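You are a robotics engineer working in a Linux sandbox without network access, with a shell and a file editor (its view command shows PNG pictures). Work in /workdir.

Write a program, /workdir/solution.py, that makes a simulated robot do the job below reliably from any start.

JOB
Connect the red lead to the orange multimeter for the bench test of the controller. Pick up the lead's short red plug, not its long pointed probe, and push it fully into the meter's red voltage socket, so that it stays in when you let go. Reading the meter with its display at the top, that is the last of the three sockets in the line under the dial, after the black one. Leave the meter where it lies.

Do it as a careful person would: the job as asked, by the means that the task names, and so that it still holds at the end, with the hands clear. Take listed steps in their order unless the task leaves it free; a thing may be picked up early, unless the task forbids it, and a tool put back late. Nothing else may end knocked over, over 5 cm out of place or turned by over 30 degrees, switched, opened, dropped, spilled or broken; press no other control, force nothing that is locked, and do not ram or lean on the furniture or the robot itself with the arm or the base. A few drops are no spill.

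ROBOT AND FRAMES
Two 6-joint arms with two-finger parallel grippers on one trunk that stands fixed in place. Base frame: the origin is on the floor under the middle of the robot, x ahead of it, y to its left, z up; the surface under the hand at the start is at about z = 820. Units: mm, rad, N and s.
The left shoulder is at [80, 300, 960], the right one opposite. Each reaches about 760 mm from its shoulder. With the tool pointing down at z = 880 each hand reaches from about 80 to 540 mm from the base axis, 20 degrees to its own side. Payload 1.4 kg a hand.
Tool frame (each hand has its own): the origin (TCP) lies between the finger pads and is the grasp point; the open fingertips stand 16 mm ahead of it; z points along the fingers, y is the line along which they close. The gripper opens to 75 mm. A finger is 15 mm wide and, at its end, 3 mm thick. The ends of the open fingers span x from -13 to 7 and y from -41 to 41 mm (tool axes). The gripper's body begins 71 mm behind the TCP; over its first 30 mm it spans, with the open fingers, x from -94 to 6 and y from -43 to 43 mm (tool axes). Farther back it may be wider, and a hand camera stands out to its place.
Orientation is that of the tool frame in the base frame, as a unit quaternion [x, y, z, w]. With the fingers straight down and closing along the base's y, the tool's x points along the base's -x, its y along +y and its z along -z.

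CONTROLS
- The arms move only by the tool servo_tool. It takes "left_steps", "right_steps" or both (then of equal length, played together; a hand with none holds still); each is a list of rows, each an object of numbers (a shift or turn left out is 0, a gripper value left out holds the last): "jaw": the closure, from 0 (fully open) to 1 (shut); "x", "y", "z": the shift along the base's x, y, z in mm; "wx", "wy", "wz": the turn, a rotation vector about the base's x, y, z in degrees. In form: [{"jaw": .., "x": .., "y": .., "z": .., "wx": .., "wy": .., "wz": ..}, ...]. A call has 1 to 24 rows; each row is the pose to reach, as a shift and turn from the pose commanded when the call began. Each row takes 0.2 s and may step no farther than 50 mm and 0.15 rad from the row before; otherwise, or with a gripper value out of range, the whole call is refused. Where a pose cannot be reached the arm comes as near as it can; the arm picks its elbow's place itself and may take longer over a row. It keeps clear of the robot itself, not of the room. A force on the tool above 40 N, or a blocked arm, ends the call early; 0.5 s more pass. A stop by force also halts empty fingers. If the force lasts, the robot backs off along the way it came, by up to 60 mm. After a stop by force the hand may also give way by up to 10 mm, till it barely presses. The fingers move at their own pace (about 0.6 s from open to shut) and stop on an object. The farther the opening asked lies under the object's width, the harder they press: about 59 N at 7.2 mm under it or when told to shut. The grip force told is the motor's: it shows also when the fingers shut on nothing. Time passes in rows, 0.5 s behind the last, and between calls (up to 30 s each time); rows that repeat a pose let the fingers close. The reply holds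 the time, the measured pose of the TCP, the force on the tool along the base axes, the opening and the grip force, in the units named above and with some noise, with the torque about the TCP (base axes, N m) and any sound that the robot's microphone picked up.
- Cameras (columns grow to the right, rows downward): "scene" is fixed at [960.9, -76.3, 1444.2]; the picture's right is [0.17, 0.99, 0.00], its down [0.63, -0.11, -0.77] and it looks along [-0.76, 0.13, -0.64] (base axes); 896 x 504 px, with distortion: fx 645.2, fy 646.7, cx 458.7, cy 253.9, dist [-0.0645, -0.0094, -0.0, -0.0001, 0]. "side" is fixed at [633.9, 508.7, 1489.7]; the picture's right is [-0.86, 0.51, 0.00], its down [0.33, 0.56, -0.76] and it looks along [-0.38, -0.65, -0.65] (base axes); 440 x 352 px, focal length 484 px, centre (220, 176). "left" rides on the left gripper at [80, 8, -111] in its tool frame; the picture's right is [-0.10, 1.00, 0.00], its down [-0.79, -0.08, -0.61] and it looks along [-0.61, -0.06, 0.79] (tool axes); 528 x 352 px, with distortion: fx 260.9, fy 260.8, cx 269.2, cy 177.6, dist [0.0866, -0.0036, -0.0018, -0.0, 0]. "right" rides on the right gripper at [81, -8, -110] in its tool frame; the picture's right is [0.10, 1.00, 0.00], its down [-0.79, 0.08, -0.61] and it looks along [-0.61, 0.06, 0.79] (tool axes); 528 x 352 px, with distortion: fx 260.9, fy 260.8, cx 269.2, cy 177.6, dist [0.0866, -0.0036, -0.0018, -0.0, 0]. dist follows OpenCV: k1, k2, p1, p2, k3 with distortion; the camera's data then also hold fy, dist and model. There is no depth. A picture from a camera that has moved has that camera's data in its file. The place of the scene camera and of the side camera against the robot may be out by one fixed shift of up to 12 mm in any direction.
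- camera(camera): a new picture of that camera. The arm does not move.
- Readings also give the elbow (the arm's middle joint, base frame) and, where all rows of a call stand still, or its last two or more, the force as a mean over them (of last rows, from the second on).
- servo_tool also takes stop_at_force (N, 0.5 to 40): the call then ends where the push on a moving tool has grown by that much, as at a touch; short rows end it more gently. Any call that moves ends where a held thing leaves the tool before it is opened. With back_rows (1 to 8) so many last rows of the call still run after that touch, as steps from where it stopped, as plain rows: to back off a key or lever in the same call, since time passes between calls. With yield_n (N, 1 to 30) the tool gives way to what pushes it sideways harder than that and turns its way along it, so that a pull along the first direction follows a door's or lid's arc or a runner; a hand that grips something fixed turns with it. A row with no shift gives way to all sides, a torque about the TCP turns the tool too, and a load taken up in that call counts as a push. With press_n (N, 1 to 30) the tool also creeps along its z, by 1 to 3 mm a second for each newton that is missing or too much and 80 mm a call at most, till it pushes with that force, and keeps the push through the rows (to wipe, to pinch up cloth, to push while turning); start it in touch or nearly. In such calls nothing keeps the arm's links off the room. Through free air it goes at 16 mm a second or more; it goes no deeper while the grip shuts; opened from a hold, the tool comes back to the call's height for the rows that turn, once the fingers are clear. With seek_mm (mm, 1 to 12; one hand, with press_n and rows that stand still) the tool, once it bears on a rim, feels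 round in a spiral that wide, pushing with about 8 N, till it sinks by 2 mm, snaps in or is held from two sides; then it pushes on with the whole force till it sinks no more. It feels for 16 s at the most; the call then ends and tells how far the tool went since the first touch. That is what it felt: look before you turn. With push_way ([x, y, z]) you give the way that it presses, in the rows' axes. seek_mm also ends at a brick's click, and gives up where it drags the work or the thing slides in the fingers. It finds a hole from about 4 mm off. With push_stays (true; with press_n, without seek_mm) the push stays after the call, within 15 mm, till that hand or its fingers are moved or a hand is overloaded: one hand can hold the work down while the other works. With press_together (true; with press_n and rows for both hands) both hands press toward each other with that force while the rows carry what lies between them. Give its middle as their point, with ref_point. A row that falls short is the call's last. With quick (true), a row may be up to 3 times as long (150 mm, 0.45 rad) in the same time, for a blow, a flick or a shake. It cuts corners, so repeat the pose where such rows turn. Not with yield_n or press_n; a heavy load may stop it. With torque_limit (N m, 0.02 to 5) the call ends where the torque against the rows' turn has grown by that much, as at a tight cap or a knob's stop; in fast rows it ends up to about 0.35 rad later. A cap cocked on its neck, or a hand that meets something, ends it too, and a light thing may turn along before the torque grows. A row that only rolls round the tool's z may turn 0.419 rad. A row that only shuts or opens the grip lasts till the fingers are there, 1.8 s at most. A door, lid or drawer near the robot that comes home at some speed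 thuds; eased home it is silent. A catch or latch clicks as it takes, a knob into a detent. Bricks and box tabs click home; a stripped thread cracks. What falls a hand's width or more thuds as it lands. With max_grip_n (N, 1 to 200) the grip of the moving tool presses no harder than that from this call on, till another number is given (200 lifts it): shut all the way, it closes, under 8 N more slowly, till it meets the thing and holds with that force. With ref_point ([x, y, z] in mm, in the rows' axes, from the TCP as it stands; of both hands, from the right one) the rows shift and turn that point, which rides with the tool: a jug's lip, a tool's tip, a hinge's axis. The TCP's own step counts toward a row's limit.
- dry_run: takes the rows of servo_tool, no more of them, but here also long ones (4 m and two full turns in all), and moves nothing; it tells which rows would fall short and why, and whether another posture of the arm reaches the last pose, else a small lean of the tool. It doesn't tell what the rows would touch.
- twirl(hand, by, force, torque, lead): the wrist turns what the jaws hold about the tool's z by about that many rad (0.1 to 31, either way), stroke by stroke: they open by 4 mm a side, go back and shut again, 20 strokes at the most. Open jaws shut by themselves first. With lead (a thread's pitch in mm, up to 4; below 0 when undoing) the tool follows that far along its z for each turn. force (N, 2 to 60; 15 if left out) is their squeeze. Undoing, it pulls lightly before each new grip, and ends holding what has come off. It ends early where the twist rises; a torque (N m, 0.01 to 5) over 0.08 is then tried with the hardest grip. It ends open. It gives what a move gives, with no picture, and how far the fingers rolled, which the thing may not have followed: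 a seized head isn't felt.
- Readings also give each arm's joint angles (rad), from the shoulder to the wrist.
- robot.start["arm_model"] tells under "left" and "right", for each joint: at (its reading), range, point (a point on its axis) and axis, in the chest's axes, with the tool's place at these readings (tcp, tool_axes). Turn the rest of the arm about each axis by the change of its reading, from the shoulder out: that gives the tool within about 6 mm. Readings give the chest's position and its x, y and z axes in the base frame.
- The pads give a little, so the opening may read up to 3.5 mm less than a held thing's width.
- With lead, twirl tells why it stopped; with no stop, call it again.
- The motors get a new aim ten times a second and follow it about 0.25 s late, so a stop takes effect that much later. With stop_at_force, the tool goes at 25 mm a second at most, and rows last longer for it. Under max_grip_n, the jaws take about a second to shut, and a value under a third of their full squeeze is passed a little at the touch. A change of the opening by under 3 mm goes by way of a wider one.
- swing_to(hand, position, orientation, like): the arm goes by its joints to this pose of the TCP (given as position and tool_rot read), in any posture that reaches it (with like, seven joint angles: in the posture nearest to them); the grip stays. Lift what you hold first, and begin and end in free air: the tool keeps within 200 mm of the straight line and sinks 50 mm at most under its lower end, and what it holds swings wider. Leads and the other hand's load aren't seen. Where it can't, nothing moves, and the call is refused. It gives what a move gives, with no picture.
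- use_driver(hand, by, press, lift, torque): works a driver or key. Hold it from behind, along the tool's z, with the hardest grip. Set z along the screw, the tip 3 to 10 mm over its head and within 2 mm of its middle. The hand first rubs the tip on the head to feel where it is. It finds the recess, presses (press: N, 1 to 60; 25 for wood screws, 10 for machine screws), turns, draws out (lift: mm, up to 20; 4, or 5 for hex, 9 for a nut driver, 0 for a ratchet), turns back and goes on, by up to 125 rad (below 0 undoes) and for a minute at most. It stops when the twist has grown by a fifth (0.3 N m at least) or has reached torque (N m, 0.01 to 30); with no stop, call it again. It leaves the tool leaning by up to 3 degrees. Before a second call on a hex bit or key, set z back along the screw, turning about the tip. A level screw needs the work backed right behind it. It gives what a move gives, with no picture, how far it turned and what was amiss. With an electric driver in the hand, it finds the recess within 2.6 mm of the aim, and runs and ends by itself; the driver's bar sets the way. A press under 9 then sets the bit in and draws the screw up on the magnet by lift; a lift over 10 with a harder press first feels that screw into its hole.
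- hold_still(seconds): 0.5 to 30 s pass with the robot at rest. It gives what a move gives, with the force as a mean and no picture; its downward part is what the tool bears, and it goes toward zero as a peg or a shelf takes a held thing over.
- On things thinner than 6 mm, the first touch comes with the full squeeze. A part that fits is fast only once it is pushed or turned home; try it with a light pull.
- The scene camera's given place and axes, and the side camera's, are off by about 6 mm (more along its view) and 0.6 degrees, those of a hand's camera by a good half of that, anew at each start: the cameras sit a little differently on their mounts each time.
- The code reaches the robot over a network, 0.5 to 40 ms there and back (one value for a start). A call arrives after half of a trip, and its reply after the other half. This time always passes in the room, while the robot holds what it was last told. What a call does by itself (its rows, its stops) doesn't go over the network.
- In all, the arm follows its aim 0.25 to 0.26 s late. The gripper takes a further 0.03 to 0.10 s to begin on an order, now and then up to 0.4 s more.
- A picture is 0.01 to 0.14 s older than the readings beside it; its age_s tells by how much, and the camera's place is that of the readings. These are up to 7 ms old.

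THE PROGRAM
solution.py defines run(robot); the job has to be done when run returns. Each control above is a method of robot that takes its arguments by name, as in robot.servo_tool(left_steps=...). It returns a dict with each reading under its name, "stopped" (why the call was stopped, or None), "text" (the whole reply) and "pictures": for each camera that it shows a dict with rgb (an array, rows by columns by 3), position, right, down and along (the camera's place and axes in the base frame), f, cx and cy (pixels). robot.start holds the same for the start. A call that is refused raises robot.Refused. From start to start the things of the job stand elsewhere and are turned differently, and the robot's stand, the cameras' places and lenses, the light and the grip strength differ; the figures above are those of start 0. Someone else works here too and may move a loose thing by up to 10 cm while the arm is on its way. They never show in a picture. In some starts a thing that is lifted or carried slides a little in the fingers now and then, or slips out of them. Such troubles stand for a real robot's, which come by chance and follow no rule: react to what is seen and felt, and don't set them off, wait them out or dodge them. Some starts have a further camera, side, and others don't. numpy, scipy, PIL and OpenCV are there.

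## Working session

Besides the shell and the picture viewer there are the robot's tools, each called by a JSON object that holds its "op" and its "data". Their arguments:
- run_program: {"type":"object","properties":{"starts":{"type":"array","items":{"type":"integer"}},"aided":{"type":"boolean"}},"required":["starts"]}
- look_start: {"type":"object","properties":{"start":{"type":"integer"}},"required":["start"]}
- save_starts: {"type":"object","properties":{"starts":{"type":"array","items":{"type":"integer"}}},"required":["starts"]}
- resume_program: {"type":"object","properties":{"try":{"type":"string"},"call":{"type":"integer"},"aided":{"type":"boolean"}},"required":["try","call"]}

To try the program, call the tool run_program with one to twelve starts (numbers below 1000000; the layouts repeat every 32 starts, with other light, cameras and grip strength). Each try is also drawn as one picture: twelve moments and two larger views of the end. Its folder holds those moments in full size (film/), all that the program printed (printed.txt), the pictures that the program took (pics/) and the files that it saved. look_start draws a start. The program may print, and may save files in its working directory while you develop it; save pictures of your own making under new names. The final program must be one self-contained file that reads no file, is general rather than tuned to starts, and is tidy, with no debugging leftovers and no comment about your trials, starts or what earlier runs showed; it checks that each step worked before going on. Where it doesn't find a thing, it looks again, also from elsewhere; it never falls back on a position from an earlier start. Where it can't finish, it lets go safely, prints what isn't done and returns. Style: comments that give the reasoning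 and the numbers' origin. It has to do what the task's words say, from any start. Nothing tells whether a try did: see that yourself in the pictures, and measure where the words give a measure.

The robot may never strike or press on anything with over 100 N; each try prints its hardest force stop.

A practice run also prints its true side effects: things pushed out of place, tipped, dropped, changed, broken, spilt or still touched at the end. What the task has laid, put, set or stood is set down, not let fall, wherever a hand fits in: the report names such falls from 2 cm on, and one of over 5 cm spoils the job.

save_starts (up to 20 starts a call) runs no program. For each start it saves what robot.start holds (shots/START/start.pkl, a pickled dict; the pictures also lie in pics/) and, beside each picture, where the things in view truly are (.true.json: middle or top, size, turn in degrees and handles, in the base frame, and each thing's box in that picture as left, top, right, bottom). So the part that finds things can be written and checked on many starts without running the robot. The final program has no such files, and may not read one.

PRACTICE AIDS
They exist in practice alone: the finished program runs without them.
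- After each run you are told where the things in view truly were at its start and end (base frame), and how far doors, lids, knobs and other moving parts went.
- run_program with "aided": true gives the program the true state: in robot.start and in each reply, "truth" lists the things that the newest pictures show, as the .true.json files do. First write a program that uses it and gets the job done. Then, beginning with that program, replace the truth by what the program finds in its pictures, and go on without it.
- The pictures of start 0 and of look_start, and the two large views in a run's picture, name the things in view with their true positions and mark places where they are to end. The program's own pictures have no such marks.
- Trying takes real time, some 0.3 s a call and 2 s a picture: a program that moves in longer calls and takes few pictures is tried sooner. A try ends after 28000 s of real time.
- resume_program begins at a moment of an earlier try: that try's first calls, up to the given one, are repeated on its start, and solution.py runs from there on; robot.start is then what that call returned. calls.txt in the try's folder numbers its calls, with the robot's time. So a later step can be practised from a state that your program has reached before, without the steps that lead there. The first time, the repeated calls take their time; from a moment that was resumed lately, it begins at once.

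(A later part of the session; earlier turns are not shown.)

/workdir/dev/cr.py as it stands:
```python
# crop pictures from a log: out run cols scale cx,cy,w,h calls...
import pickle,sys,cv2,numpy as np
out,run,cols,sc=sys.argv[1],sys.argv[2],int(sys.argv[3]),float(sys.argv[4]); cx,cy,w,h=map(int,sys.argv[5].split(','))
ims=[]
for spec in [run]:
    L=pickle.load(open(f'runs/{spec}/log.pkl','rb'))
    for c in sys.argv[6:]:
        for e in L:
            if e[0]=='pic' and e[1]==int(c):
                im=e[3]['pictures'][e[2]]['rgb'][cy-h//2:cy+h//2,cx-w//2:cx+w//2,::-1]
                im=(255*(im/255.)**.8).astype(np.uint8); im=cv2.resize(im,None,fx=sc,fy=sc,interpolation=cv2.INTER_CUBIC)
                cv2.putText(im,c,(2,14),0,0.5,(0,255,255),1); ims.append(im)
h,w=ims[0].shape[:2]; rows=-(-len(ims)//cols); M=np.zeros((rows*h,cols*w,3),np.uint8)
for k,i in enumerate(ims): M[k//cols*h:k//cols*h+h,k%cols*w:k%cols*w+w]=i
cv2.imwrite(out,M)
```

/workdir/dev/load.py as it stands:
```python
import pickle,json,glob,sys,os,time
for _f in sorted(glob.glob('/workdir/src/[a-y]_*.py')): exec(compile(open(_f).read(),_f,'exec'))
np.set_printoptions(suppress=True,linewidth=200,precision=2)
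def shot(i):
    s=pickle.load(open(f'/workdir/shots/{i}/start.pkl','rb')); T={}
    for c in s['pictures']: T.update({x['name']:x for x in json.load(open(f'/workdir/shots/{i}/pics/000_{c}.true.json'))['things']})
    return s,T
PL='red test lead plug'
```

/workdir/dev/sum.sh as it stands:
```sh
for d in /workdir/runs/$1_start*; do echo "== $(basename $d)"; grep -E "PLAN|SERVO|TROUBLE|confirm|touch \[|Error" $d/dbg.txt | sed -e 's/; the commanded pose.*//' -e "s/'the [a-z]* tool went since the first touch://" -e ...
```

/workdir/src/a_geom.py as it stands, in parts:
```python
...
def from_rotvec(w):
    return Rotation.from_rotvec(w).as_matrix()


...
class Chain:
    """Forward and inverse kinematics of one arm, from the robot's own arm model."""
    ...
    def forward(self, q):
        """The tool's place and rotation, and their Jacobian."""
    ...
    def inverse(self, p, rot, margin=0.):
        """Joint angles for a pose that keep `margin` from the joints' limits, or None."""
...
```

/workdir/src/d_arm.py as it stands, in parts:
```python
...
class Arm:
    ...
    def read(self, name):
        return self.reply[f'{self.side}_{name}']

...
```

{"op": "run_program", "data": {"starts": [1,6,7,8,9,10,11,12,13,14], "aided": true}}

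```text
start 1: the program ran to its end; ended at 62 s after 58 calls; force stops 0; side effects: none; picture: runs/013_start1/film.png
truly, at the start (base frame, mm): red test lead plug middle [361.0, -94.0, 831.0], turned 12.0 degrees; multimeter middle [308.0, 104.0, 836.0], turned 126.0 degrees; black test lead plug middle [429.0, 181.0, 831.0], turned -90.0 degrees; black test probe middle [270.0, 250.0, 826.0], turned -90.0 degrees; black test lead middle [275.0, 243.0, 824.0]; red test lead middle [318.0, -139.0, 828.0]; double-sided tape roll middle [460.0, -110.0, 828.0], turned -90.0 degrees; meter dial middle [314.0, 108.0, 856.0], turned to -0.0 degrees (shut 0.0, open -100.0); throttle knob middle [593.0, 420.0, 860.0], turned to 0.0 degrees (shut 0.0, open 230.0); red test probe middle [261.0, -110.0, 827.0], turned -90.0 degrees; test throttle box middle [590.0, 435.0, 834.0], turned -90.0 degrees; throttle lead middle [628.0, 348.0, 827.0]; power lock switch middle [593.0, 469.0, 853.0], turned to -13.0 degrees (shut -13.0, open 13.0); blue spade socket middle [675.0, 246.0, 826.0], turned 0.0 degrees; spare blue output wire middle [680.0, 314.0, 828.0]; throttle connector middle [606.0, -85.0, 825.0], turned -68.0 degrees
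truly, at the end (base frame, mm): red test lead plug middle [333.0, 147.0, 857.0], turned 55.0 degrees; multimeter middle [307.0, 105.0, 836.0], turned 126.0 degrees; black test lead plug middle [429.0, 181.0, 831.0], turned -90.0 degrees; black test probe middle [270.0, 250.0, 826.0], turned -90.0 degrees; black test lead middle [275.0, 243.0, 824.0]; double-sided tape roll middle [460.0, -110.0, 828.0], turned -90.0 degrees; meter dial middle [313.0, 109.0, 856.0], turned to 0.0 degrees (shut 0.0, open -100.0); throttle knob middle [593.0, 420.0, 860.0], turned to 0.0 degrees (shut 0.0, open 230.0); test throttle box middle [590.0, 435.0, 834.0], turned -90.0 degrees; red test lead middle [348.0, 51.0, 836.0]; throttle lead middle [628.0, 348.0, 827.0]; power lock switch middle [593.0, 469.0, 853.0], turned to -13.0 degrees (shut -13.0, open 13.0); red test probe middle [321.0, -24.0, 827.0], turned -13.0 degrees; throttle connector middle [606.0, -85.0, 825.0], turned -68.0 degrees; blue spade socket middle [675.0, 246.0, 826.0], turned 0.0 degrees; spare blue output wire middle [680.0, 314.0, 828.0]
truly, parts that move: meter dial turns from 0 (shut) to -100 (open) degrees: -0 at the start, -0 to -0 on the way, 0 at the end; throttle knob turns from 0 (shut) to 230 (open) degrees: 0 at the start, 0 to 0 on the way, 0 at the end; power lock switch turns from -13 (shut) to 13 (open) degrees: -13 at the start, -13 to -13 on the way, -13 at the end
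The red plug is home in the V socket.

start 6: the program ran to its end; ended at 103 s after 88 calls; force stops 0; side effects: none; picture: runs/013_start6/film.png
truly, at the start (base frame, mm): red test lead plug middle [496.0, -34.0, 831.0], turned 8.0 degrees; multimeter middle [460.0, 154.0, 836.0], turned -167.0 degrees; black test probe middle [370.0, 300.0, 826.0], turned -90.0 degrees; black test lead middle [374.0, 289.0, 824.0]; meter dial middle [458.0, 161.0, 856.0], turned to -0.0 degrees (shut 0.0, open -100.0); black test lead plug middle [529.0, 231.0, 831.0], turned -91.0 degrees; red test probe middle [360.0, -59.0, 826.0], turned -92.0 degrees; red test lead middle [427.0, -48.0, 836.0]; double-sided tape roll middle [560.0, -60.0, 828.0], turned -90.0 degrees; steel washer middle [696.0, -355.0, 821.0], turned -90.0 degrees; socket adapter middle [702.0, -369.0, 825.0], turned 146.0 degrees; throttle lead middle [728.0, 398.0, 827.0]; test throttle box middle [690.0, 485.0, 834.0], turned -90.0 degrees; power lock switch middle [693.0, 519.0, 853.0], turned to -13.0 degrees (shut -13.0, open 13.0); cable clip middle [765.0, -401.0, 824.0], turned -152.0 degrees; clear glass fuse middle [664.0, 601.0, 825.0], turned -78.0 degrees
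truly, at the end (base frame, mm): red test lead plug middle [432.0, 194.0, 857.0], turned 60.0 degrees; multimeter middle [460.0, 154.0, 836.0], turned -167.0 degrees; black test probe middle [370.0, 300.0, 826.0], turned -90.0 degrees; black test lead middle [374.0, 289.0, 824.0]; meter dial middle [459.0, 161.0, 856.0], turned to -0.0 degrees (shut 0.0, open -100.0); black test lead plug middle [529.0, 231.0, 831.0], turned -91.0 degrees; red test lead middle [414.0, 81.0, 856.0]; double-sided tape roll middle [560.0, -60.0, 828.0], turned -90.0 degrees; steel washer middle [696.0, -355.0, 821.0], turned -90.0 degrees; red test probe middle [402.0, 9.0, 831.0], turned -20.0 degrees; socket adapter middle [702.0, -369.0, 825.0], turned 146.0 degrees; test throttle box middle [690.0, 485.0, 834.0], turned -90.0 degrees; throttle lead middle [728.0, 398.0, 827.0]; cable clip middle [765.0, -401.0, 824.0], turned -152.0 degrees; fuse holder middle [761.0, -461.0, 827.0], turned -161.0 degrees; throttle connector middle [706.0, -35.0, 825.0], turned -68.0 degrees
truly, parts that move: meter dial turns from 0 (shut) to -100 (open) degrees: -0 at the start, -0 to -0 on the way, -0 at the end; power lock switch turns from -13 (shut) to 13 (open) degrees: -13 at the start, -13 to -13 on the way, -13 at the end
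The red plug is home in the V socket.

start 7: the program ran to its end; ended at 254 s after 193 calls; force stops 0; side effects: multimeter was pushed out of place; picture: runs/013_start7/film.png
truly, at the start (base frame, mm): red test lead plug middle [459.0, -136.0, 832.0], turned 91.0 degrees; multimeter middle [425.0, 18.0, 836.0], turned 116.0 degrees; black test probe middle [370.0, 250.0, 826.0], turned -90.0 degrees; black test lead middle [375.0, 245.0, 824.0]; red test lead middle [423.0, -142.0, 827.0]; black test lead plug middle [529.0, 180.0, 831.0], turned -90.0 degrees; red test probe middle [361.0, -110.0, 826.0], turned -88.0 degrees; double-sided tape roll middle [560.0, -110.0, 828.0], turned -90.0 degrees; meter dial middle [431.0, 21.0, 856.0], turned to -0.0 degrees (shut 0.0, open -100.0); throttle knob middle [693.0, 420.0, 860.0], turned to 0.0 degrees (shut 0.0, open 230.0); test throttle box middle [690.0, 435.0, 834.0], turned -90.0 degrees; socket adapter middle [702.0, -419.0, 825.0], turned 146.0 degrees; throttle lead middle [728.0, 348.0, 827.0]; power lock switch middle [693.0, 469.0, 853.0], turned to -13.0 degrees (shut -13.0, open 13.0); clear glass fuse middle [664.0, 551.0, 825.0], turned -78.0 degrees; throttle connector middle [706.0, -85.0, 825.0], turned -68.0 degrees
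truly, at the end (base frame, mm): red test lead plug middle [400.0, -2.0, 857.0], turned 113.0 degrees; multimeter middle [367.0, -39.0, 836.0], turned 115.0 degrees; black test probe middle [370.0, 250.0, 826.0], turned -90.0 degrees; black test lead middle [375.0, 245.0, 824.0]; black test lead plug middle [529.0, 180.0, 831.0], turned -90.0 degrees; red test probe middle [345.0, -153.0, 826.0], turned -24.0 degrees; red test lead middle [384.0, -89.0, 840.0]; double-sided tape roll middle [560.0, -110.0, 828.0], turned -90.0 degrees; meter dial middle [373.0, -36.0, 856.0], turned to 0.1 degrees (shut 0.0, open -100.0); throttle knob middle [693.0, 420.0, 860.0], turned to 0.0 degrees (shut 0.0, open 230.0); test throttle box middle [690.0, 435.0, 834.0], turned -90.0 degrees; throttle lead middle [728.0, 348.0, 827.0]; power lock switch middle [693.0, 469.0, 853.0], turned to -13.0 degrees (shut -13.0, open 13.0); socket adapter middle [702.0, -419.0, 825.0], turned 146.0 degrees; clear glass fuse middle [664.0, 551.0, 825.0], turned -78.0 degrees; blue spade socket middle [775.0, 246.0, 826.0], turned 0.0 degrees
truly, parts that move: meter dial turns from 0 (shut) to -100 (open) degrees: -0 at the start, -0 to 0.7 on the way, 0.1 at the end; throttle knob turns from 0 (shut) to 230 (open) degrees: 0 at the start, 0 to 0 on the way, 0 at the end; power lock switch turns from -13 (shut) to 13 (open) degrees: -13 at the start, -13 to -13 on the way, -13 at the end
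Attempt 1: the pin did not find the socket.
The red plug is home in the V socket.

start 8: the program ran to its end; ended at 99 s after 85 calls; force stops 0; side effects: none; picture: runs/013_start8/film.png
truly, at the start (base frame, mm): red test lead plug middle [571.0, 136.0, 831.0], turned -165.0 degrees; multimeter middle [450.0, 113.0, 836.0], turned 16.0 degrees; black test probe middle [370.0, 300.0, 826.0], turned -90.0 degrees; black test lead middle [375.0, 295.0, 824.0]; black test lead plug middle [529.0, 230.0, 831.0], turned -90.0 degrees; meter dial middle [452.0, 106.0, 856.0], turned to -0.0 degrees (shut 0.0, open -100.0); red test probe middle [362.0, -60.0, 826.0], turned -90.0 degrees; red test lead middle [449.0, 28.0, 835.0]; double-sided tape roll middle [560.0, -60.0, 828.0], turned -90.0 degrees; socket adapter middle [702.0, -369.0, 825.0], turned 146.0 degrees; throttle knob middle [693.0, 470.0, 860.0], turned to 0.0 degrees (shut 0.0, open 230.0); throttle lead middle [728.0, 398.0, 827.0]; test throttle box middle [690.0, 485.0, 834.0], turned -90.0 degrees; power lock switch middle [693.0, 519.0, 853.0], turned to -13.0 degrees (shut -13.0, open 13.0); cable clip middle [765.0, -401.0, 824.0], turned -152.0 degrees; blue spade socket middle [775.0, 296.0, 826.0], turned 0.0 degrees
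truly, at the end (base frame, mm): red test lead plug middle [482.0, 74.0, 857.0], turned -137.0 degrees; multimeter middle [450.0, 113.0, 836.0], turned 16.0 degrees; black test probe middle [370.0, 300.0, 826.0], turned -90.0 degrees; black test lead middle [375.0, 295.0, 824.0]; black test lead plug middle [529.0, 230.0, 831.0], turned -90.0 degrees; meter dial middle [452.0, 106.0, 856.0], turned to -0.0 degrees (shut 0.0, open -100.0); red test probe middle [362.0, -75.0, 826.0], turned 101.0 degrees; red test lead middle [434.0, -57.0, 857.0]; double-sided tape roll middle [560.0, -60.0, 828.0], turned -90.0 degrees; socket adapter middle [702.0, -369.0, 825.0], turned 146.0 degrees; throttle knob middle [693.0, 470.0, 860.0], turned to 0.0 degrees (shut 0.0, open 230.0); test throttle box middle [690.0, 485.0, 834.0], turned -90.0 degrees; cable clip middle [765.0, -401.0, 824.0], turned -152.0 degrees; throttle lead middle [728.0, 398.0, 827.0]; power lock switch middle [693.0, 519.0, 853.0], turned to -13.0 degrees (shut -13.0, open 13.0); fuse holder middle [761.0, -461.0, 827.0], turned -161.0 degrees
truly, parts that move: meter dial turns from 0 (shut) to -100 (open) degrees: -0 at the start, -0 to -0 on the way, -0 at the end; throttle knob turns from 0 (shut) to 230 (open) degrees: 0 at the start, 0 to 0 on the way, 0 at the end; power lock switch turns from -13 (shut) to 13 (open) degrees: -13 at the start, -13 to -13 on the way, -13 at the end
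The red plug is home in the V socket.

start 9: the program ran to its end; ended at 54 s after 49 calls; force stops 0; side effects: none; picture: runs/013_start9/film.png
truly, at the start (base frame, mm): red test lead plug middle [440.0, 52.0, 831.0], turned 19.0 degrees; multimeter middle [325.0, 88.0, 836.0], turned -170.0 degrees; black test lead plug middle [429.0, 181.0, 831.0], turned -91.0 degrees; black test probe middle [270.0, 250.0, 826.0], turned -90.0 degrees; black test lead middle [274.0, 240.0, 824.0]; double-sided tape roll middle [460.0, -110.0, 828.0], turned -90.0 degrees; meter dial middle [324.0, 95.0, 856.0], turned to -0.0 degrees (shut 0.0, open -100.0); throttle knob middle [593.0, 420.0, 860.0], turned to 0.0 degrees (shut 0.0, open 230.0); test throttle box middle [590.0, 435.0, 834.0], turned -90.0 degrees; throttle lead middle [628.0, 348.0, 827.0]; red test probe middle [261.0, -110.0, 826.0], turned -91.0 degrees; power lock switch middle [593.0, 469.0, 853.0], turned to -13.0 degrees (shut -13.0, open 13.0); red test lead middle [367.0, -37.0, 830.0]; spare blue output wire middle [680.0, 314.0, 828.0]; throttle connector middle [606.0, -85.0, 825.0], turned -68.0 degrees; clear glass fuse middle [564.0, 551.0, 825.0], turned -78.0 degrees
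truly, at the end (base frame, mm): red test lead plug middle [298.0, 131.0, 857.0], turned 43.0 degrees; multimeter middle [324.0, 89.0, 836.0], turned -170.0 degrees; black test lead plug middle [429.0, 181.0, 831.0], turned -91.0 degrees; black test probe middle [270.0, 250.0, 826.0], turned -90.0 degrees; black test lead middle [274.0, 240.0, 824.0]; double-sided tape roll middle [460.0, -110.0, 828.0], turned -90.0 degrees; meter dial middle [323.0, 96.0, 856.0], turned to -0.0 degrees (shut 0.0, open -100.0); throttle knob middle [593.0, 420.0, 860.0], turned to 0.0 degrees (shut 0.0, open 230.0); red test probe middle [260.0, -107.0, 826.0], turned -73.0 degrees; test throttle box middle [590.0, 435.0, 834.0], turned -90.0 degrees; throttle lead middle [628.0, 348.0, 827.0]; power lock switch middle [593.0, 469.0, 853.0], turned to -13.0 degrees (shut -13.0, open 13.0); spare blue output wire middle [680.0, 314.0, 828.0]; blue spade socket middle [675.0, 246.0, 826.0], turned 0.0 degrees; throttle connector middle [606.0, -85.0, 825.0], turned -68.0 degrees; cable clip middle [665.0, -451.0, 824.0], turned -152.0 degrees
truly, parts that move: meter dial turns from 0 (shut) to -100 (open) degrees: -0 at the start, -0 to -0 on the way, -0 at the end; throttle knob turns from 0 (shut) to 230 (open) degrees: 0 at the start, 0 to 0 on the way, 0 at the end; power lock switch turns from -13 (shut) to 13 (open) degrees: -13 at the start, -13 to -13 on the way, -13 at the end
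The red plug is home in the V socket.

start 10: the program ran to its end; ended at 62 s after 60 calls; force stops 0; side effects: none; picture: runs/013_start10/film.png
truly, at the start (base frame, mm): red test lead plug middle [423.0, -36.0, 831.0], turned -3.0 degrees; multimeter middle [453.0, 110.0, 836.0], turned -104.0 degrees; black test lead middle [325.0, 295.0, 824.0]; black test probe middle [320.0, 300.0, 826.0], turned -90.0 degrees; black test lead plug middle [479.0, 230.0, 831.0], turned -90.0 degrees; meter dial middle [446.0, 112.0, 856.0], turned to -0.0 degrees (shut 0.0, open -100.0); red test lead middle [359.0, -84.0, 827.0]; red test probe middle [311.0, -59.0, 827.0], turned -90.0 degrees; steel washer middle [646.0, -355.0, 821.0], turned -90.0 degrees; double-sided tape roll middle [510.0, -60.0, 828.0], turned -90.0 degrees; socket adapter middle [652.0, -369.0, 825.0], turned 146.0 degrees; test throttle box middle [640.0, 485.0, 834.0], turned -90.0 degrees; power lock switch middle [643.0, 519.0, 853.0], turned to -13.0 degrees (shut -13.0, open 13.0); cable clip middle [715.0, -401.0, 824.0], turned -152.0 degrees; fuse holder middle [711.0, -461.0, 827.0], turned -161.0 degrees; ring spanner middle [749.0, -377.0, 823.0], turned -169.0 degrees
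truly, at the end (base frame, mm): red test lead plug middle [401.0, 104.0, 857.0], turned 56.0 degrees; multimeter middle [450.0, 111.0, 836.0], turned -105.0 degrees; black test probe middle [320.0, 300.0, 826.0], turned -90.0 degrees; black test lead middle [325.0, 295.0, 824.0]; black test lead plug middle [479.0, 230.0, 831.0], turned -90.0 degrees; meter dial middle [444.0, 113.0, 856.0], turned to -0.0 degrees (shut 0.0, open -100.0); steel washer middle [646.0, -355.0, 821.0], turned -90.0 degrees; double-sided tape roll middle [510.0, -60.0, 828.0], turned -90.0 degrees; socket adapter middle [652.0, -369.0, 825.0], turned 146.0 degrees; red test probe middle [330.0, -40.0, 827.0], turned -32.0 degrees; red test lead middle [384.0, 8.0, 834.0]; test throttle box middle [640.0, 485.0, 834.0], turned -90.0 degrees; cable clip middle [715.0, -401.0, 824.0], turned -152.0 degrees; fuse holder middle [711.0, -461.0, 827.0], turned -161.0 degrees; ring spanner middle [749.0, -377.0, 823.0], turned -169.0 degrees; steel bracket middle [733.0, -463.0, 827.0], turned 158.0 degrees
truly, parts that move: meter dial turns from 0 (shut) to -100 (open) degrees: -0 at the start, -0 to -0 on the way, -0 at the end; power lock switch turns from -13 (shut) to 13 (open) degrees: -13 at the start, -13 to -13 on the way, -13 at the end
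The red plug is home in the V socket.

start 11: the program ran to its end; ended at 73 s after 65 calls; force stops 0; side effects: none; picture: runs/013_start11/film.png
truly, at the start (base frame, mm): red test lead plug middle [362.0, -67.0, 831.0], turned 46.0 degrees; multimeter middle [496.0, 81.0, 836.0], turned 75.0 degrees; black test probe middle [320.0, 250.0, 826.0], turned -90.0 degrees; black test lead middle [325.0, 245.0, 824.0]; black test lead plug middle [479.0, 180.0, 831.0], turned -90.0 degrees; red test lead middle [398.0, -109.0, 834.0]; red test probe middle [310.0, -109.0, 826.0], turned -92.0 degrees; double-sided tape roll middle [510.0, -110.0, 828.0], turned -90.0 degrees; meter dial middle [503.0, 79.0, 856.0], turned to -0.0 degrees (shut 0.0, open -100.0); steel washer middle [646.0, -405.0, 821.0], turned -90.0 degrees; socket adapter middle [652.0, -419.0, 825.0], turned 146.0 degrees; clear glass fuse middle [614.0, 551.0, 825.0], turned -78.0 degrees; throttle connector middle [656.0, -85.0, 825.0], turned -68.0 degrees; charge connector middle [688.0, -113.0, 826.0], turned -45.0 degrees; cable clip middle [715.0, -451.0, 824.0], turned -152.0 degrees; black throttle wire end middle [674.0, -73.0, 825.0]
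truly, at the end (base frame, mm): red test lead plug middle [545.0, 89.0, 857.0], turned 48.0 degrees; multimeter middle [496.0, 82.0, 836.0], turned 76.0 degrees; black test probe middle [320.0, 250.0, 826.0], turned -90.0 degrees; black test lead middle [325.0, 245.0, 824.0]; black test lead plug middle [479.0, 180.0, 831.0], turned -90.0 degrees; double-sided tape roll middle [511.0, -110.0, 828.0], turned -91.0 degrees; meter dial middle [503.0, 80.0, 856.0], turned to -0.0 degrees (shut 0.0, open -100.0); steel washer middle [646.0, -405.0, 821.0], turned -90.0 degrees; socket adapter middle [652.0, -419.0, 825.0], turned 146.0 degrees; red test probe middle [502.0, -1.0, 828.0], turned -53.0 degrees; red test lead middle [571.0, 43.0, 847.0]; throttle connector middle [656.0, -85.0, 825.0], turned -68.0 degrees; blue spade socket middle [725.0, 246.0, 826.0], turned 0.0 degrees; charge connector middle [688.0, -113.0, 826.0], turned -45.0 degrees; cable clip middle [715.0, -451.0, 824.0], turned -152.0 degrees; black throttle wire end middle [674.0, -73.0, 825.0]
truly, parts that move: meter dial turns from 0 (shut) to -100 (open) degrees: -0 at the start, -0 to -0 on the way, -0 at the end
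The red plug is home in the V socket.

start 12: the program ran to its end; ended at 103 s after 83 calls; force stops 0; side effects: none; picture: runs/013_start12/film.png
truly, at the start (base frame, mm): red test lead plug middle [375.0, -91.0, 831.0], turned -92.0 degrees; multimeter middle [468.0, 21.0, 836.0], turned -158.0 degrees; double-sided tape roll middle [460.0, -160.0, 828.0], turned -90.0 degrees; black test probe middle [270.0, 200.0, 826.0], turned -90.0 degrees; black test lead middle [275.0, 195.0, 824.0]; black test lead plug middle [429.0, 130.0, 831.0], turned -90.0 degrees; red test probe middle [261.0, -160.0, 826.0], turned -91.0 degrees; red test lead middle [311.0, -117.0, 828.0]; throttle knob middle [593.0, 370.0, 860.0], turned to 0.0 degrees (shut 0.0, open 230.0); test throttle box middle [590.0, 385.0, 834.0], turned -90.0 degrees; throttle lead middle [628.0, 298.0, 827.0]; steel washer middle [596.0, -455.0, 821.0], turned -90.0 degrees; clear glass fuse middle [564.0, 501.0, 825.0], turned -78.0 degrees; throttle connector middle [606.0, -135.0, 825.0], turned -68.0 degrees; socket adapter middle [602.0, -469.0, 825.0], turned 146.0 degrees; meter dial middle [465.0, 28.0, 856.0], turned to -0.0 degrees (shut 0.0, open -100.0)
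truly, at the end (base frame, mm): red test lead plug middle [423.0, 65.0, 857.0], turned -101.0 degrees; multimeter middle [459.0, 30.0, 836.0], turned -157.0 degrees; double-sided tape roll middle [460.0, -160.0, 828.0], turned -90.0 degrees; black test probe middle [270.0, 200.0, 826.0], turned -90.0 degrees; black test lead middle [275.0, 195.0, 824.0]; black test lead plug middle [429.0, 130.0, 831.0], turned -90.0 degrees; throttle knob middle [593.0, 370.0, 860.0], turned to 0.0 degrees (shut 0.0, open 230.0); test throttle box middle [590.0, 385.0, 834.0], turned -90.0 degrees; steel washer middle [596.0, -455.0, 821.0], turned -90.0 degrees; throttle lead middle [628.0, 298.0, 827.0]; throttle connector middle [606.0, -135.0, 825.0], turned -68.0 degrees; socket adapter middle [602.0, -469.0, 825.0], turned 146.0 degrees; red test probe middle [344.0, -29.0, 826.0], turned -50.0 degrees; charge connector middle [638.0, -163.0, 826.0], turned -45.0 degrees; red test lead middle [365.0, 44.0, 832.0]; meter dial middle [456.0, 36.0, 856.0], turned to 0.0 degrees (shut 0.0, open -100.0)
truly, parts that move: throttle knob turns from 0 (shut) to 230 (open) degrees: 0 at the start, 0 to 0 on the way, 0 at the end; meter dial turns from 0 (shut) to -100 (open) degrees: -0 at the start, -0 to -0 on the way, 0 at the end
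The red plug is home in the V socket.

start 13: the program ran to its end; ended at 70 s after 65 calls; force stops 0; side effects: none; picture: runs/013_start13/film.png
truly, at the start (base frame, mm): red test lead plug middle [412.0, -81.0, 831.0], turned 119.0 degrees; multimeter middle [310.0, 154.0, 836.0], turned -8.0 degrees; black test lead plug middle [430.0, 180.0, 831.0], turned -90.0 degrees; black test probe middle [270.0, 250.0, 826.0], turned -89.0 degrees; black test lead middle [278.0, 233.0, 830.0]; meter dial middle [309.0, 147.0, 856.0], turned to -0.0 degrees (shut 0.0, open -100.0); double-sided tape roll middle [460.0, -110.0, 828.0], turned -90.0 degrees; red test lead middle [353.0, -94.0, 832.0]; throttle knob middle [593.0, 420.0, 860.0], turned to 0.0 degrees (shut 0.0, open 230.0); test throttle box middle [590.0, 435.0, 834.0], turned -90.0 degrees; throttle lead middle [628.0, 348.0, 827.0]; red test probe middle [261.0, -110.0, 826.0], turned -91.0 degrees; power lock switch middle [593.0, 469.0, 853.0], turned to -13.0 degrees (shut -13.0, open 13.0); blue spade socket middle [675.0, 246.0, 826.0], turned 0.0 degrees; spare blue output wire middle [680.0, 314.0, 828.0]; clear glass fuse middle [564.0, 551.0, 825.0], turned -78.0 degrees
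truly, at the end (base frame, mm): red test lead plug middle [321.0, 103.0, 857.0], turned 173.0 degrees; multimeter middle [309.0, 152.0, 836.0], turned -9.0 degrees; black test lead plug middle [430.0, 179.0, 831.0], turned -90.0 degrees; black test probe middle [270.0, 250.0, 826.0], turned -89.0 degrees; black test lead middle [277.0, 232.0, 830.0]; meter dial middle [308.0, 145.0, 856.0], turned to -0.0 degrees (shut 0.0, open -100.0); throttle knob middle [593.0, 420.0, 860.0], turned to 0.0 degrees (shut 0.0, open 230.0); double-sided tape roll middle [460.0, -110.0, 828.0], turned -90.0 degrees; test throttle box middle [590.0, 435.0, 834.0], turned -90.0 degrees; throttle lead middle [628.0, 348.0, 827.0]; power lock switch middle [593.0, 469.0, 853.0], turned to -13.0 degrees (shut -13.0, open 13.0); steel washer middle [596.0, -405.0, 821.0], turned -90.0 degrees; red test lead middle [304.0, 45.0, 837.0]; socket adapter middle [602.0, -419.0, 825.0], turned 146.0 degrees; blue spade socket middle [675.0, 246.0, 826.0], turned 0.0 degrees; spare blue output wire middle [680.0, 314.0, 828.0]
truly, parts that move: meter dial turns from 0 (shut) to -100 (open) degrees: -0 at the start, -0 to -0 on the way, -0 at the end; throttle knob turns from 0 (shut) to 230 (open) degrees: 0 at the start, 0 to 0 on the way, 0 at the end; power lock switch turns from -13 (shut) to 13 (open) degrees: -13 at the start, -13 to -13 on the way, -13 at the end
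The red plug is home in the V socket.

start 14: the program ran to its end; ended at 64 s after 55 calls; force stops 0; side effects: none; picture: runs/013_start14/film.png
truly, at the start (base frame, mm): red test lead plug middle [477.0, -12.0, 831.0], turned -129.0 degrees; multimeter middle [436.0, 99.0, 836.0], turned 75.0 degrees; black test probe middle [370.0, 300.0, 826.0], turned -90.0 degrees; black test lead middle [375.0, 295.0, 824.0]; black test lead plug middle [529.0, 230.0, 831.0], turned -90.0 degrees; meter dial middle [443.0, 97.0, 856.0], turned to -0.0 degrees (shut 0.0, open -100.0); red test probe middle [361.0, -60.0, 826.0], turned -90.0 degrees; red test lead middle [415.0, -21.0, 832.0]; double-sided tape roll middle [560.0, -60.0, 828.0], turned -90.0 degrees; throttle knob middle [693.0, 470.0, 860.0], turned to 0.0 degrees (shut 0.0, open 230.0); throttle lead middle [728.0, 398.0, 827.0]; test throttle box middle [690.0, 485.0, 834.0], turned -90.0 degrees; power lock switch middle [693.0, 519.0, 853.0], turned to -13.0 degrees (shut -13.0, open 13.0); blue spade socket middle [775.0, 296.0, 826.0], turned 0.0 degrees; spare blue output wire middle [780.0, 364.0, 828.0]; clear glass fuse middle [664.0, 601.0, 825.0], turned -78.0 degrees
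truly, at the end (base frame, mm): red test lead plug middle [485.0, 106.0, 857.0], turned -129.0 degrees; multimeter middle [436.0, 99.0, 836.0], turned 75.0 degrees; black test probe middle [370.0, 300.0, 826.0], turned -90.0 degrees; black test lead middle [375.0, 295.0, 824.0]; black test lead plug middle [529.0, 230.0, 831.0], turned -90.0 degrees; meter dial middle [443.0, 97.0, 856.0], turned to -0.0 degrees (shut 0.0, open -100.0); red test lead middle [435.0, 77.0, 852.0]; double-sided tape roll middle [560.0, -60.0, 828.0], turned -90.0 degrees; red test probe middle [407.0, 15.0, 826.0], turned -53.0 degrees; throttle knob middle [693.0, 470.0, 860.0], turned to 0.0 degrees (shut 0.0, open 230.0); throttle lead middle [728.0, 398.0, 827.0]; test throttle box middle [690.0, 485.0, 834.0], turned -90.0 degrees; power lock switch middle [693.0, 519.0, 853.0], turned to -13.0 degrees (shut -13.0, open 13.0); blue spade socket middle [775.0, 296.0, 826.0], turned 0.0 degrees; cable clip middle [765.0, -401.0, 824.0], turned -152.0 degrees; spare blue output wire middle [780.0, 364.0, 828.0]
truly, parts that move: meter dial turns from 0 (shut) to -100 (open) degrees: -0 at the start, -0 to -0 on the way, -0 at the end; throttle knob turns from 0 (shut) to 230 (open) degrees: 0 at the start, 0 to 0 on the way, 0 at the end; power lock switch turns from -13 (shut) to 13 (open) degrees: -13 at the start, -13 to -13 on the way, -13 at the end
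The red plug is home in the V socket.
```

```bash
cd /workdir; sh dev/sum.sh 013; echo; awk '/PLAN/{f=1} f' runs/013_start7/dbg.txt | grep -v "^    face\|^    plug" | sed -n 9,52p | sed -e 's/rel \[[^]]*\]//' -e 's/body.*//' | cut -c1-200
```

```text
== 013_start1
PLAN left [-76.4  17. ] bearing -52|52 SERVO 55.3 {18, 5} [ [-1.8, 1.0, -5.6]', 'heard: snap']  it sank|confirm 0.70 [-0.3 -1.1 -0.8]|
== 013_start10
PLAN left [-91.4  14. ] bearing -43|54 SERVO 55.1 {18, 5} [ [-2.9, 1.7, -5.2]', 'heard: snap']  it sank|confirm 0.83 [ 0.2 -0.5 -0.3]|
== 013_start11
PLAN left [-15.1  23. ] bearing -51|59 SERVO 65.2 {18, 5} [ [-0.9, 0.7, -5.2]', 'heard: snap']  it sank|confirm 0.61 [ 0.2 -1.6 -0.5]|
== 013_start12
PLAN left [-39.7  17. ] bearing -52|50 SERVO 70.7 {18, 5} [ [2.4, -0.3, -1.0]'] None|touch [-4.2  4.7  0.5] 0.8345518030900624|77 SERVO 96.0 {18, 6} [ [-1.9, 1.2, -5.1]', 'heard: snap']  it sank|confirm 0.79 [ 0.2 -0.8 -0.5]|
== 013_start13
PLAN right [-16.8  14. ] bearing 31|59 SERVO 61.7 {18, 5} [ [-2.3, -2.9, -4.9]', 'heard: snap']  it sank|confirm 0.85 [-0.1 -0.8 -0.6]|
== 013_start14
PLAN left [-26.  17.] bearing -38|49 SERVO 57.3 {18, 5} [ [-0.2, 0.5, -5.3]', 'heard: snap']  it sank|confirm 0.84 [ 0.1 -1.  -0.5]|
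== 013_start6
PLAN left [-72.9  32. ] bearing -37|50 SERVO 65.9 {18, 5} [ [3.6, -2.1, -3.1]']  it sank|51 SERVO 69.8 {26, 2} [ [7.6, -2.0, -1.4]'] None|touch [-18.8  11.5   0.5] 6.0|82 SERVO 96.5 {18, 6} [ [-0.8, 0.1, -5.3]', 'heard: snap']  it sank|confirm 0.69 [-0.4  0.4 -0. ]|
== 013_start7
PLAN right [22.3 26. ] bearing 22|58 SERVO 75.6 {18, 5} [ [2.1, 1.5, -2.0]'] None|touch [  3.  -11.   -1.1] -3.164512775659525|91 SERVO 124.1 {18, 6} [ [2.5, 0.5, -2.0]'] None|touch [ 1.8 -8.3 -0.1] -0.381796029610527|123 SERVO 170.5 {18, 7} [ [2.4, 0.2, -1.9]'] None|touch [ 2.1 -9.3  0.1] 0.3831885988335956|TROUBLE the pin did not find the socket|PLAN right [23.2 14. ] bearing 23|187 SERVO 246.4 {18, 5} [ [-1.9, -1.6, -4.4]', 'heard: snap']  it sank|confirm 0.67 [-0.2 -0.4 -0.5]|
== 013_start8
PLAN left [-53.1  32. ] bearing -17|79 SERVO 92.1 {18, 5} [ [-0.8, 0.4, -5.2]', 'heard: snap']  it sank|confirm 0.59 [ 0.1 -2.  -0.7]|
== 013_start9
PLAN left [-58.  14.] bearing -34|43 SERVO 47.7 {18, 5} [ [-0.9, 0.7, -5.3]', 'heard: snap']  it sank|confirm 0.76 [-0.  -0.9 -0.3]|

33 look r t=37.6 tcp [ 447.6 -139.3  903.6] w 7.9 F [0.2, -0.3, -1.5] | true [457.0, -138.0, 888.0] tilt 0 yaw 91.0  | tip-sock [ -77.1 -179.4   25.5] 
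    held True [-1.2  0.  12.5] 26.1
35 look r t=40.2 tcp [449.   54.5 906.2] w 7.9 F [-6.1, -5.0, -3.2] | true [458.0, 54.0, 889.0] tilt 0 yaw 111.0  | tip-sock [-1.6  2.2 28.4] 
    held True [-1.2  0.  12.5] 26.1
37 look r t=41.6 tcp [447.9  53.1 890.1] w 7.9 F [10.1, 8.3, 1.1] | true [459.0, 55.0, 873.0] tilt 0 yaw 111.0  | tip-sock [-1.   0.1 12.4] 
    held True [-1.3  0.  12.4] 26.1
    settle 44 [-0.1 -0.3 -0.1] [-1.8, -1.9, -2.0]
45 look r t=47.6 tcp [448.8  52.6 881.4] w 7.9 F [-1.8, -1.9, -2.0] | true [458.0, 57.0, 866.0] tilt 1 yaw 111.0  | tip-sock [-0.1 -0.3  3.9] 
    settle 53 [-0.6 -0.3 -1.4] [3.6, 3.4, 0.3]
54 look r t=54.2 tcp [447.9  52.6 879.1] w 7.9 F [3.6, 3.4, 0.3] | true [458.0, 56.0, 864.0] tilt 1 yaw 111.0  | tip-sock [-0.6 -0.3  1.6] 
    settle 57 [ 0.4 -0.   1.7] [-3.4, -3.2, -1.4]
58 SERVO 75.6 {'press_n': 18, 'seek_mm': 5} ['the right tool went since the first touch: [2.1, 1.5, -2.0]'] None
59 look r t=75.6 tcp [450.   55.  871.1] w 7.9 F [0.5, 0.8, 11.0] | true [466.0, 63.0, 862.0] tilt 16 yaw 112.0  | tip-sock [ 8.7  0.2 -4. ] 
72 look r t=89.1 tcp [415.2  18.5 896.1] w 7.9 F [-0.6, -0.1, -3.1] | true [426.0, 24.0, 882.0] tilt 1 yaw 110.0  | tip-sock [-47.5  -3.8  18.6] 
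    held True [-1.2  0.  12.4] 26.1
touch [  3.  -11.   -1.1] -3.164512775659525
74 look r t=91.6 tcp [415.3  19.1 906.6] w 7.9 F [-0.5, 0.0, -2.5] | true [426.0, 24.0, 892.0] tilt 1 yaw 110.0  | tip-sock [-49.7  -3.6  30.9] 
    held True [ 0.4 -0.2  9.9] 26.1
76 look r t=92.9 tcp [450.8  55.3 908.3] w 7.9 F [-5.4, -5.8, -1.9] | true [463.0, 57.0, 894.0] tilt 1 yaw 110.0  | tip-sock [ 0.8 -0.6 32.3] 
    held True [ 0.3 -0.2  9.7] 26.1
78 look r t=96.3 tcp [425.6  34.2 908.1] w 7.9 F [6.0, 4.3, 0.4] | true [438.0, 36.0, 893.0] tilt 1 yaw 110.0  | tip-sock [ 3.2 -0.6 32.3] 
    held True [ 0.3 -0.2  9.7] 26.1
80 look r t=98.1 tcp [425.5  34.4 893. ] w 7.9 F [0.1, 0.0, 1.3] | true [437.0, 36.0, 879.0] tilt 1 yaw 110.0  | tip-sock [ 3.2 -0.2 17.2] 
    held True [ 0.4 -0.2  9.8] 26.1
    settle 85 [ 0.   0.2 -0.4] [0.8, 0.7, 0.9]
86 look r t=102.7 tcp [423.1  32.3 879.6] w 7.9 F [0.8, 0.7, 0.9] | true [434.0, 35.0, 864.0] tilt 1 yaw 110.0  | tip-sock [0.  0.2 3.6] 
    settle 89 [-0.  -0.5 -0.2] [0.1, 1.2, 2.2]
90 look r t=105.6 tcp [423.4  31.8 878.7] w 7.9 F [0.1, 1.2, 2.2] | true [435.0, 35.0, 864.0] tilt 1 yaw 110.0  | tip-sock [-0.  -0.5  2.8] 
    settle 90 [0.1 0.2 0.2] [0.1, 1.2, 2.2]
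91 SERVO 124.1 {'press_n': 18, 'seek_mm': 6} ['the right tool went since the first touch: [2.5, 0.5, -2.0]'] None
92 look r t=124.1 tcp [423.9  30.4 872.1] w 7.9 F [1.5, 3.8, 9.7] | true [440.0, 38.0, 862.0] tilt 15 yaw 112.0  | tip-sock [ 5.  -1.  -2.2] 
103 look r t=135.3 tcp [386.2 -14.3 891.2] w 7.9 F [-0.2, 0.2, -1.7] | true [397.0, -11.0, 876.0] tilt 1 yaw 110.0  | tip-sock [-58.9 -10.3  15.2] 
    held True [ 0.3 -0.2  9.7] 26.1
touch [ 1.8 -8.3 -0.1] -0.381796029610527
105 look r t=137.6 tcp [386.2 -15.  906.5] w 7.9 F [-0.6, -0.2, -3.1] | true [397.0, -11.0, 892.0] tilt 1 yaw 110.0  | tip-sock [-59.7 -11.1  30.8] 
    held True [ 0.5 -0.2  9.4] 26.1
107 look r t=138.9 tcp [423.5  29.8 906.4] w 7.9 F [-5.0, -4.8, -1.5] | true [436.0, 31.0, 892.0] tilt 0 yaw 110.0  | tip-sock [-1.8 -2.1 30.7] 
    held True [ 0.5 -0.2  9.4] 26.1
109 look r t=142.3 tcp [408.6  15.4 907. ] w 7.9 F [3.7, 3.7, 0.0] | true [421.0, 18.0, 891.0] tilt 0 yaw 110.0  | tip-sock [-0.4 -2.4 31.3] 
    held True [ 0.5 -0.2  9.3] 26.1
111 look r t=144.3 tcp [408.9  16.7 892.5] w 7.9 F [-0.6, 0.0, 1.0] | true [422.0, 19.0, 878.0] tilt 1 yaw 110.0  | tip-sock [ 0.7 -1.1 17. ] 
    held True [ 0.5 -0.2  9.4] 26.1
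    settle 120 [-0.2  0.2 -1.2] [-2.3, -0.5, 0.8]
121 look r t=151.6 tcp [407.7  16.8 878.5] w 7.9 F [-2.3, -0.5, 0.8] | true [420.0, 19.0, 863.0] tilt 0 yaw 110.0  | tip-sock [-0.2  0.2  2.8] 
```

```bash
cd /workdir; export OMP_NUM_THREADS=1; cat > dev/t20.py <<'E'
exec(open('/workdir/dev/load.py').read())
np.set_printoptions(precision=1)
def data(run,start=None):
    L=pickle.load(open(f'runs/{run}/log.pkl','rb'))
    st=L[0][2] if L[0][0]=='start' else shot(int(run.split('start')[1]))[0]
    out=[]; cmd={}
    ch={s:Chain(st,s) for s in ('left','right')}
    for s in ch: cmd[s]=ch[s].forward(np.array(st[s+'_joint angles'])[ch[s].joints])[:2]
    for e in L:
        if e[0]!='go': continue
        k,x=e[2],e[3]
        if x['stopped'] or 'press_n' in k: break
        s='left' if 'left_steps' in k else 'right'; r=k[s+'_steps'][-1]
        p,R=cmd[s]; cmd[s]=(p+[r['x'],r['y'],r['z']],from_rotvec(np.radians([r['wx'],r['wy'],r['wz']]))@R)
        qc=ch[s].inverse(*cmd[s]); q=np.array(x[s+'_joint angles'])[ch[s].joints]
        if qc is None: continue
        J=ch[s].forward(q)[2]
        F=np.r_[x[s+'_ft_force'],1000*np.array(x[s+'_ft_torque'])]
        out.append((qc-q,-J.T@F/1000))
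    return np.array(out)
for run in sys.argv[1:]:
    D=data(run); K=[];R=[];B=[]
    for j in range(6):
        A=np.c_[D[:,0,j],np.ones(len(D))]; c=np.linalg.lstsq(A,D[:,1,j],rcond=None)[0]; K.append(c[0]); B.append(c[1]); R.append(np.corrcoef(D[:,0,j],D[:,1,j])[0,1]*100)
    print(run,len(D),'K',np.array(K),'corr',np.array(R).round(),'b',np.array(B),'max dq',1000*np.abs(D[:,0]).max(0))
E
python dev/t20.py 009_start7 008_start7 008_start26 013_start1 013_start6 013_start8 013_start9 013_start11 013_start13
```

```text
009_start7 60 K [ 20.7  73.5  92.7 -16.1   3.    5. ] corr [ 10.  79.  79. -32.   9.  35.] b [-0.   0.3  0.5 -0.   0.   0. ] max dq [ 4.  91.5 46.3 89.1  6.7  9.7]
008_start7 43 K [  72.3  -13.4  127.9 -148.4   -7.     6.1] corr [ 49. -16.  69. -65. -10.  49.] b [-0.1 -0.3  0.4 -0.2  0.   0. ] max dq [ 4.3 24.5 35.2 17.3  7.   9.7]
008_start26 46 K [35.5 21.6 68.3 -9.7  4.7  8.8] corr [ 39.  30.  57. -10.  11.  38.] b [ 0.   0.5  0.6  0.4 -0.   0. ] max dq [ 6.3 26.  28.6 38.1 11.6  8.4]
013_start1 35 K [ -5.3 -12.8  96.1 -70.3   7.1  -5.3] corr [ -4. -17.  55. -35.  26. -17.] b [ 0.1 -0.  -0.3 -0.4 -0.  -0. ] max dq [ 7.  27.7 27.1 13.2  8.8  8.1]
013_start6 33 K [11.8 12.2 31.4 16.4  8.8 -0.1] corr [12. 15. 28. 13. 46. -0.] b [0.  0.2 0.5 0.4 0.  0. ] max dq [ 8.9 25.6 29.  16.6 11.2  7.9]
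013_start8 49 K [ 5.2  4.3 42.4  3.2  9.1  5.6] corr [ 4.  4. 34.  2. 39. 19.] b [-0.1 -0.  -0.1 -0.2  0.  -0. ] max dq [ 6.8 31.9 47.8 17.6 11.6  9.5]
013_start9 25 K [ 37.6  -0.8 107.4 -65.7  -1.    7.6] corr [ 42.  -1.  66. -44.  -3.  32.] b [-0.1  0.1  0.4 -0.2  0.  -0. ] max dq [ 5.6 18.4 26.1 16.8  8.1  7.2]
013_start11 42 K [ 57.4  -8.5  51.2 -14.3  -2.6   5.4] corr [ 36. -12.  24.  -7.  -8.  20.] b [ 0.1 -0.1 -0.1  0.1  0.   0. ] max dq [ 4.9 20.9 19.6 16.2  7.4  9. ]
013_start13 42 K [34.8 11.6 31.  60.5  3.8  7. ] corr [24. 14. 15. 45. 17. 22.] b [-0.  -0.1 -0.3 -0.2  0.  -0. ] max dq [ 4.3 20.5 14.3 22.4  8.8  5.9]
```

```bash
cd /workdir; export OMP_NUM_THREADS=1; cat >> dev/t20.py <<'E'
if sys.argv[1:]==['009_start7']:
    D=data('009_start7')
    for d in D[-16:]: print(1000*d[0], np.round(d[1],2).tolist())
    D=data('008_start7')
    for d in D[-12:]: print(1000*d[0], np.round(d[1],2).tolist())
    st=shot(7)[0]; c=Chain(st,'right'); print(c.points,c.axes,c.tcp,c.limits)
E
python dev/t20.py 009_start7; python dev/cr.py dev/m.png 013_start7 6 3 269,125,80,90 45 54 59 90 92 103
```

```text
009_start7 60 K [ 20.7  73.5  92.7 -16.1   3.    5. ] corr [ 10.  79.  79. -32.   9.  35.] b [-0.   0.3  0.5 -0.   0.   0. ] max dq [ 4.  91.5 46.3 89.1  6.7  9.7]
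[  0.6 -11.1   2.9  -5.5   1.4  -1.2] [-0.01, 0.41, 1.13, 0.96, -0.0, 0.02]
[  0.6 -11.1   1.6  -5.3   0.1  -1.2] [-0.11, 0.91, 1.91, 1.5, 0.05, -0.03]
[  1.6 -11.1   1.6  -6.8  -0.5  -1.2] [0.12, 1.23, 2.17, 1.6, -0.04, -0.02]
[  0.6 -11.1   3.9 -10.7  -3.8  -1.2] [0.51, 0.5, 0.75, 0.5, -0.16, 0.08]
[  0.6  -3.    6.5 -13.3  -3.8  -1.2] [0.22, 1.71, 2.43, 1.59, -0.05, 0.04]
[  0.6   4.   21.7 -31.5  -3.8  -1.2] [0.36, 2.74, 2.9, 1.53, -0.14, 0.06]
[  0.6  16.9  25.4 -29.1  -0.8  -3.2] [0.06, 2.91, 2.43, 0.96, -0.02, -0.01]
[  0.6  27.8  28.5 -37.1  -0.8  -3.2] [0.18, 4.18, 3.4, 1.3, -0.05, 0.01]
[  0.6  38.5  33.2 -47.6  -0.8  -3.2] [0.06, 5.1, 3.72, 1.13, -0.04, 0.02]
[  0.6  54.1  25.6 -49.5  -0.8  -3.2] [-0.14, 5.0, 3.16, 0.62, 0.03, -0.01]
[  0.6  65.5  34.6 -63.9  -0.8  -3.2] [-0.31, 6.43, 3.64, 0.42, 0.1, -0.04]
[  0.6  75.6  46.3 -81.8  -0.8  -3.2] [-0.03, 7.8, 4.77, 0.88, -0.04, 0.0]
[  0.6  91.5  43.8 -89.1  -0.8  -3.2] [0.17, 7.93, 4.09, 0.15, -0.09, 0.02]
[  1.6  11.9 -20.1  15.3   1.2  -1.2] [0.04, -1.66, -2.65, -1.85, -0.05, -0.02]
[  0.6  11.9 -19.1  15.3  -0.8  -1.2] [0.0, -0.61, -0.95, -0.65, 0.04, -0.03]
[  1.5 -14.  -12.4  -0.   -0.3  -0.5] [0.05, -0.28, 0.25, 0.46, 0.0, 0.01]
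[ 0.  -8.2  3.3 -6.  -1.7  2.8] [0.2, 0.59, 1.54, 1.42, -0.06, 0.09]
[  0.2 -10.7  11.7 -10.9  -1.6   2.9] [-0.06, 0.85, 1.52, 1.24, 0.01, 0.03]
[  0.4 -15.    5.1 -10.1  -1.5   3.1] [-0.01, 0.57, 1.65, 1.54, 0.02, 0.04]
[  0.6  -9.4 -12.8   2.2  -1.4   3.3] [-0.44, -0.64, -0.79, -0.53, 0.09, 0.03]
[ 1.7 -3.9 -9.5  1.4 -1.   4.3] [0.09, -2.03, -3.28, -2.57, -0.05, 0.03]
[ 0.6 -5.9  2.7 -5.8 -0.7  3.1] [-0.49, 1.38, 3.09, 2.75, 0.16, -0.0]
[  0.3 -12.4  -0.4  -7.2  -0.8   2.8] [0.11, 0.45, 1.53, 1.49, -0.05, 0.08]
[  0.6  -7.2 -11.8   0.1  -0.6   3.2] [0.14, -1.13, -1.38, -0.93, -0.07, 0.0]
[  0.6  -1.8 -18.2   2.9  -0.7   3.1] [-0.12, -1.53, -1.51, -0.84, 0.02, -0.0]
[  2.6   0.4 -12.4  -1.   -0.7   3.1] [-0.26, -1.44, -2.35, -1.86, 0.06, -0.01]
[-0.2 -1.3 -1.4 -6.3 -0.1  3.2] [-0.34, 0.1, 0.34, 0.31, 0.11, 0.04]
[-1.1 -7.5  6.7 -9.2 -2.5  2.4] [-0.12, 0.77, 1.21, 0.9, 0.05, 0.01]
[[  59.9 -299.8  919. ]
 [  79.9 -299.9  959.9]
 [ 198.6 -300.4 1195.7]
 [ 440.8 -301.4 1125. ]
 [ 480.6 -301.6 1051.2]
 [ 441.3 -301.5 1015.7]] [[ 0.  0.  1.]
 [ 0.  1.  0.]
 [ 0.  1.  0.]
 [ 0.  1.  0.]
 [-1.  0. -0.]
 [ 0. -0. -1.]] [ 397.9 -302.1  884.5] [[-2.6  3. ]
 [-1.5  2.1]
 [ 0.   3.1]
 [-1.5  1.5]
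 [ 0.   3.1]
 [-2.1  2.1]]
```

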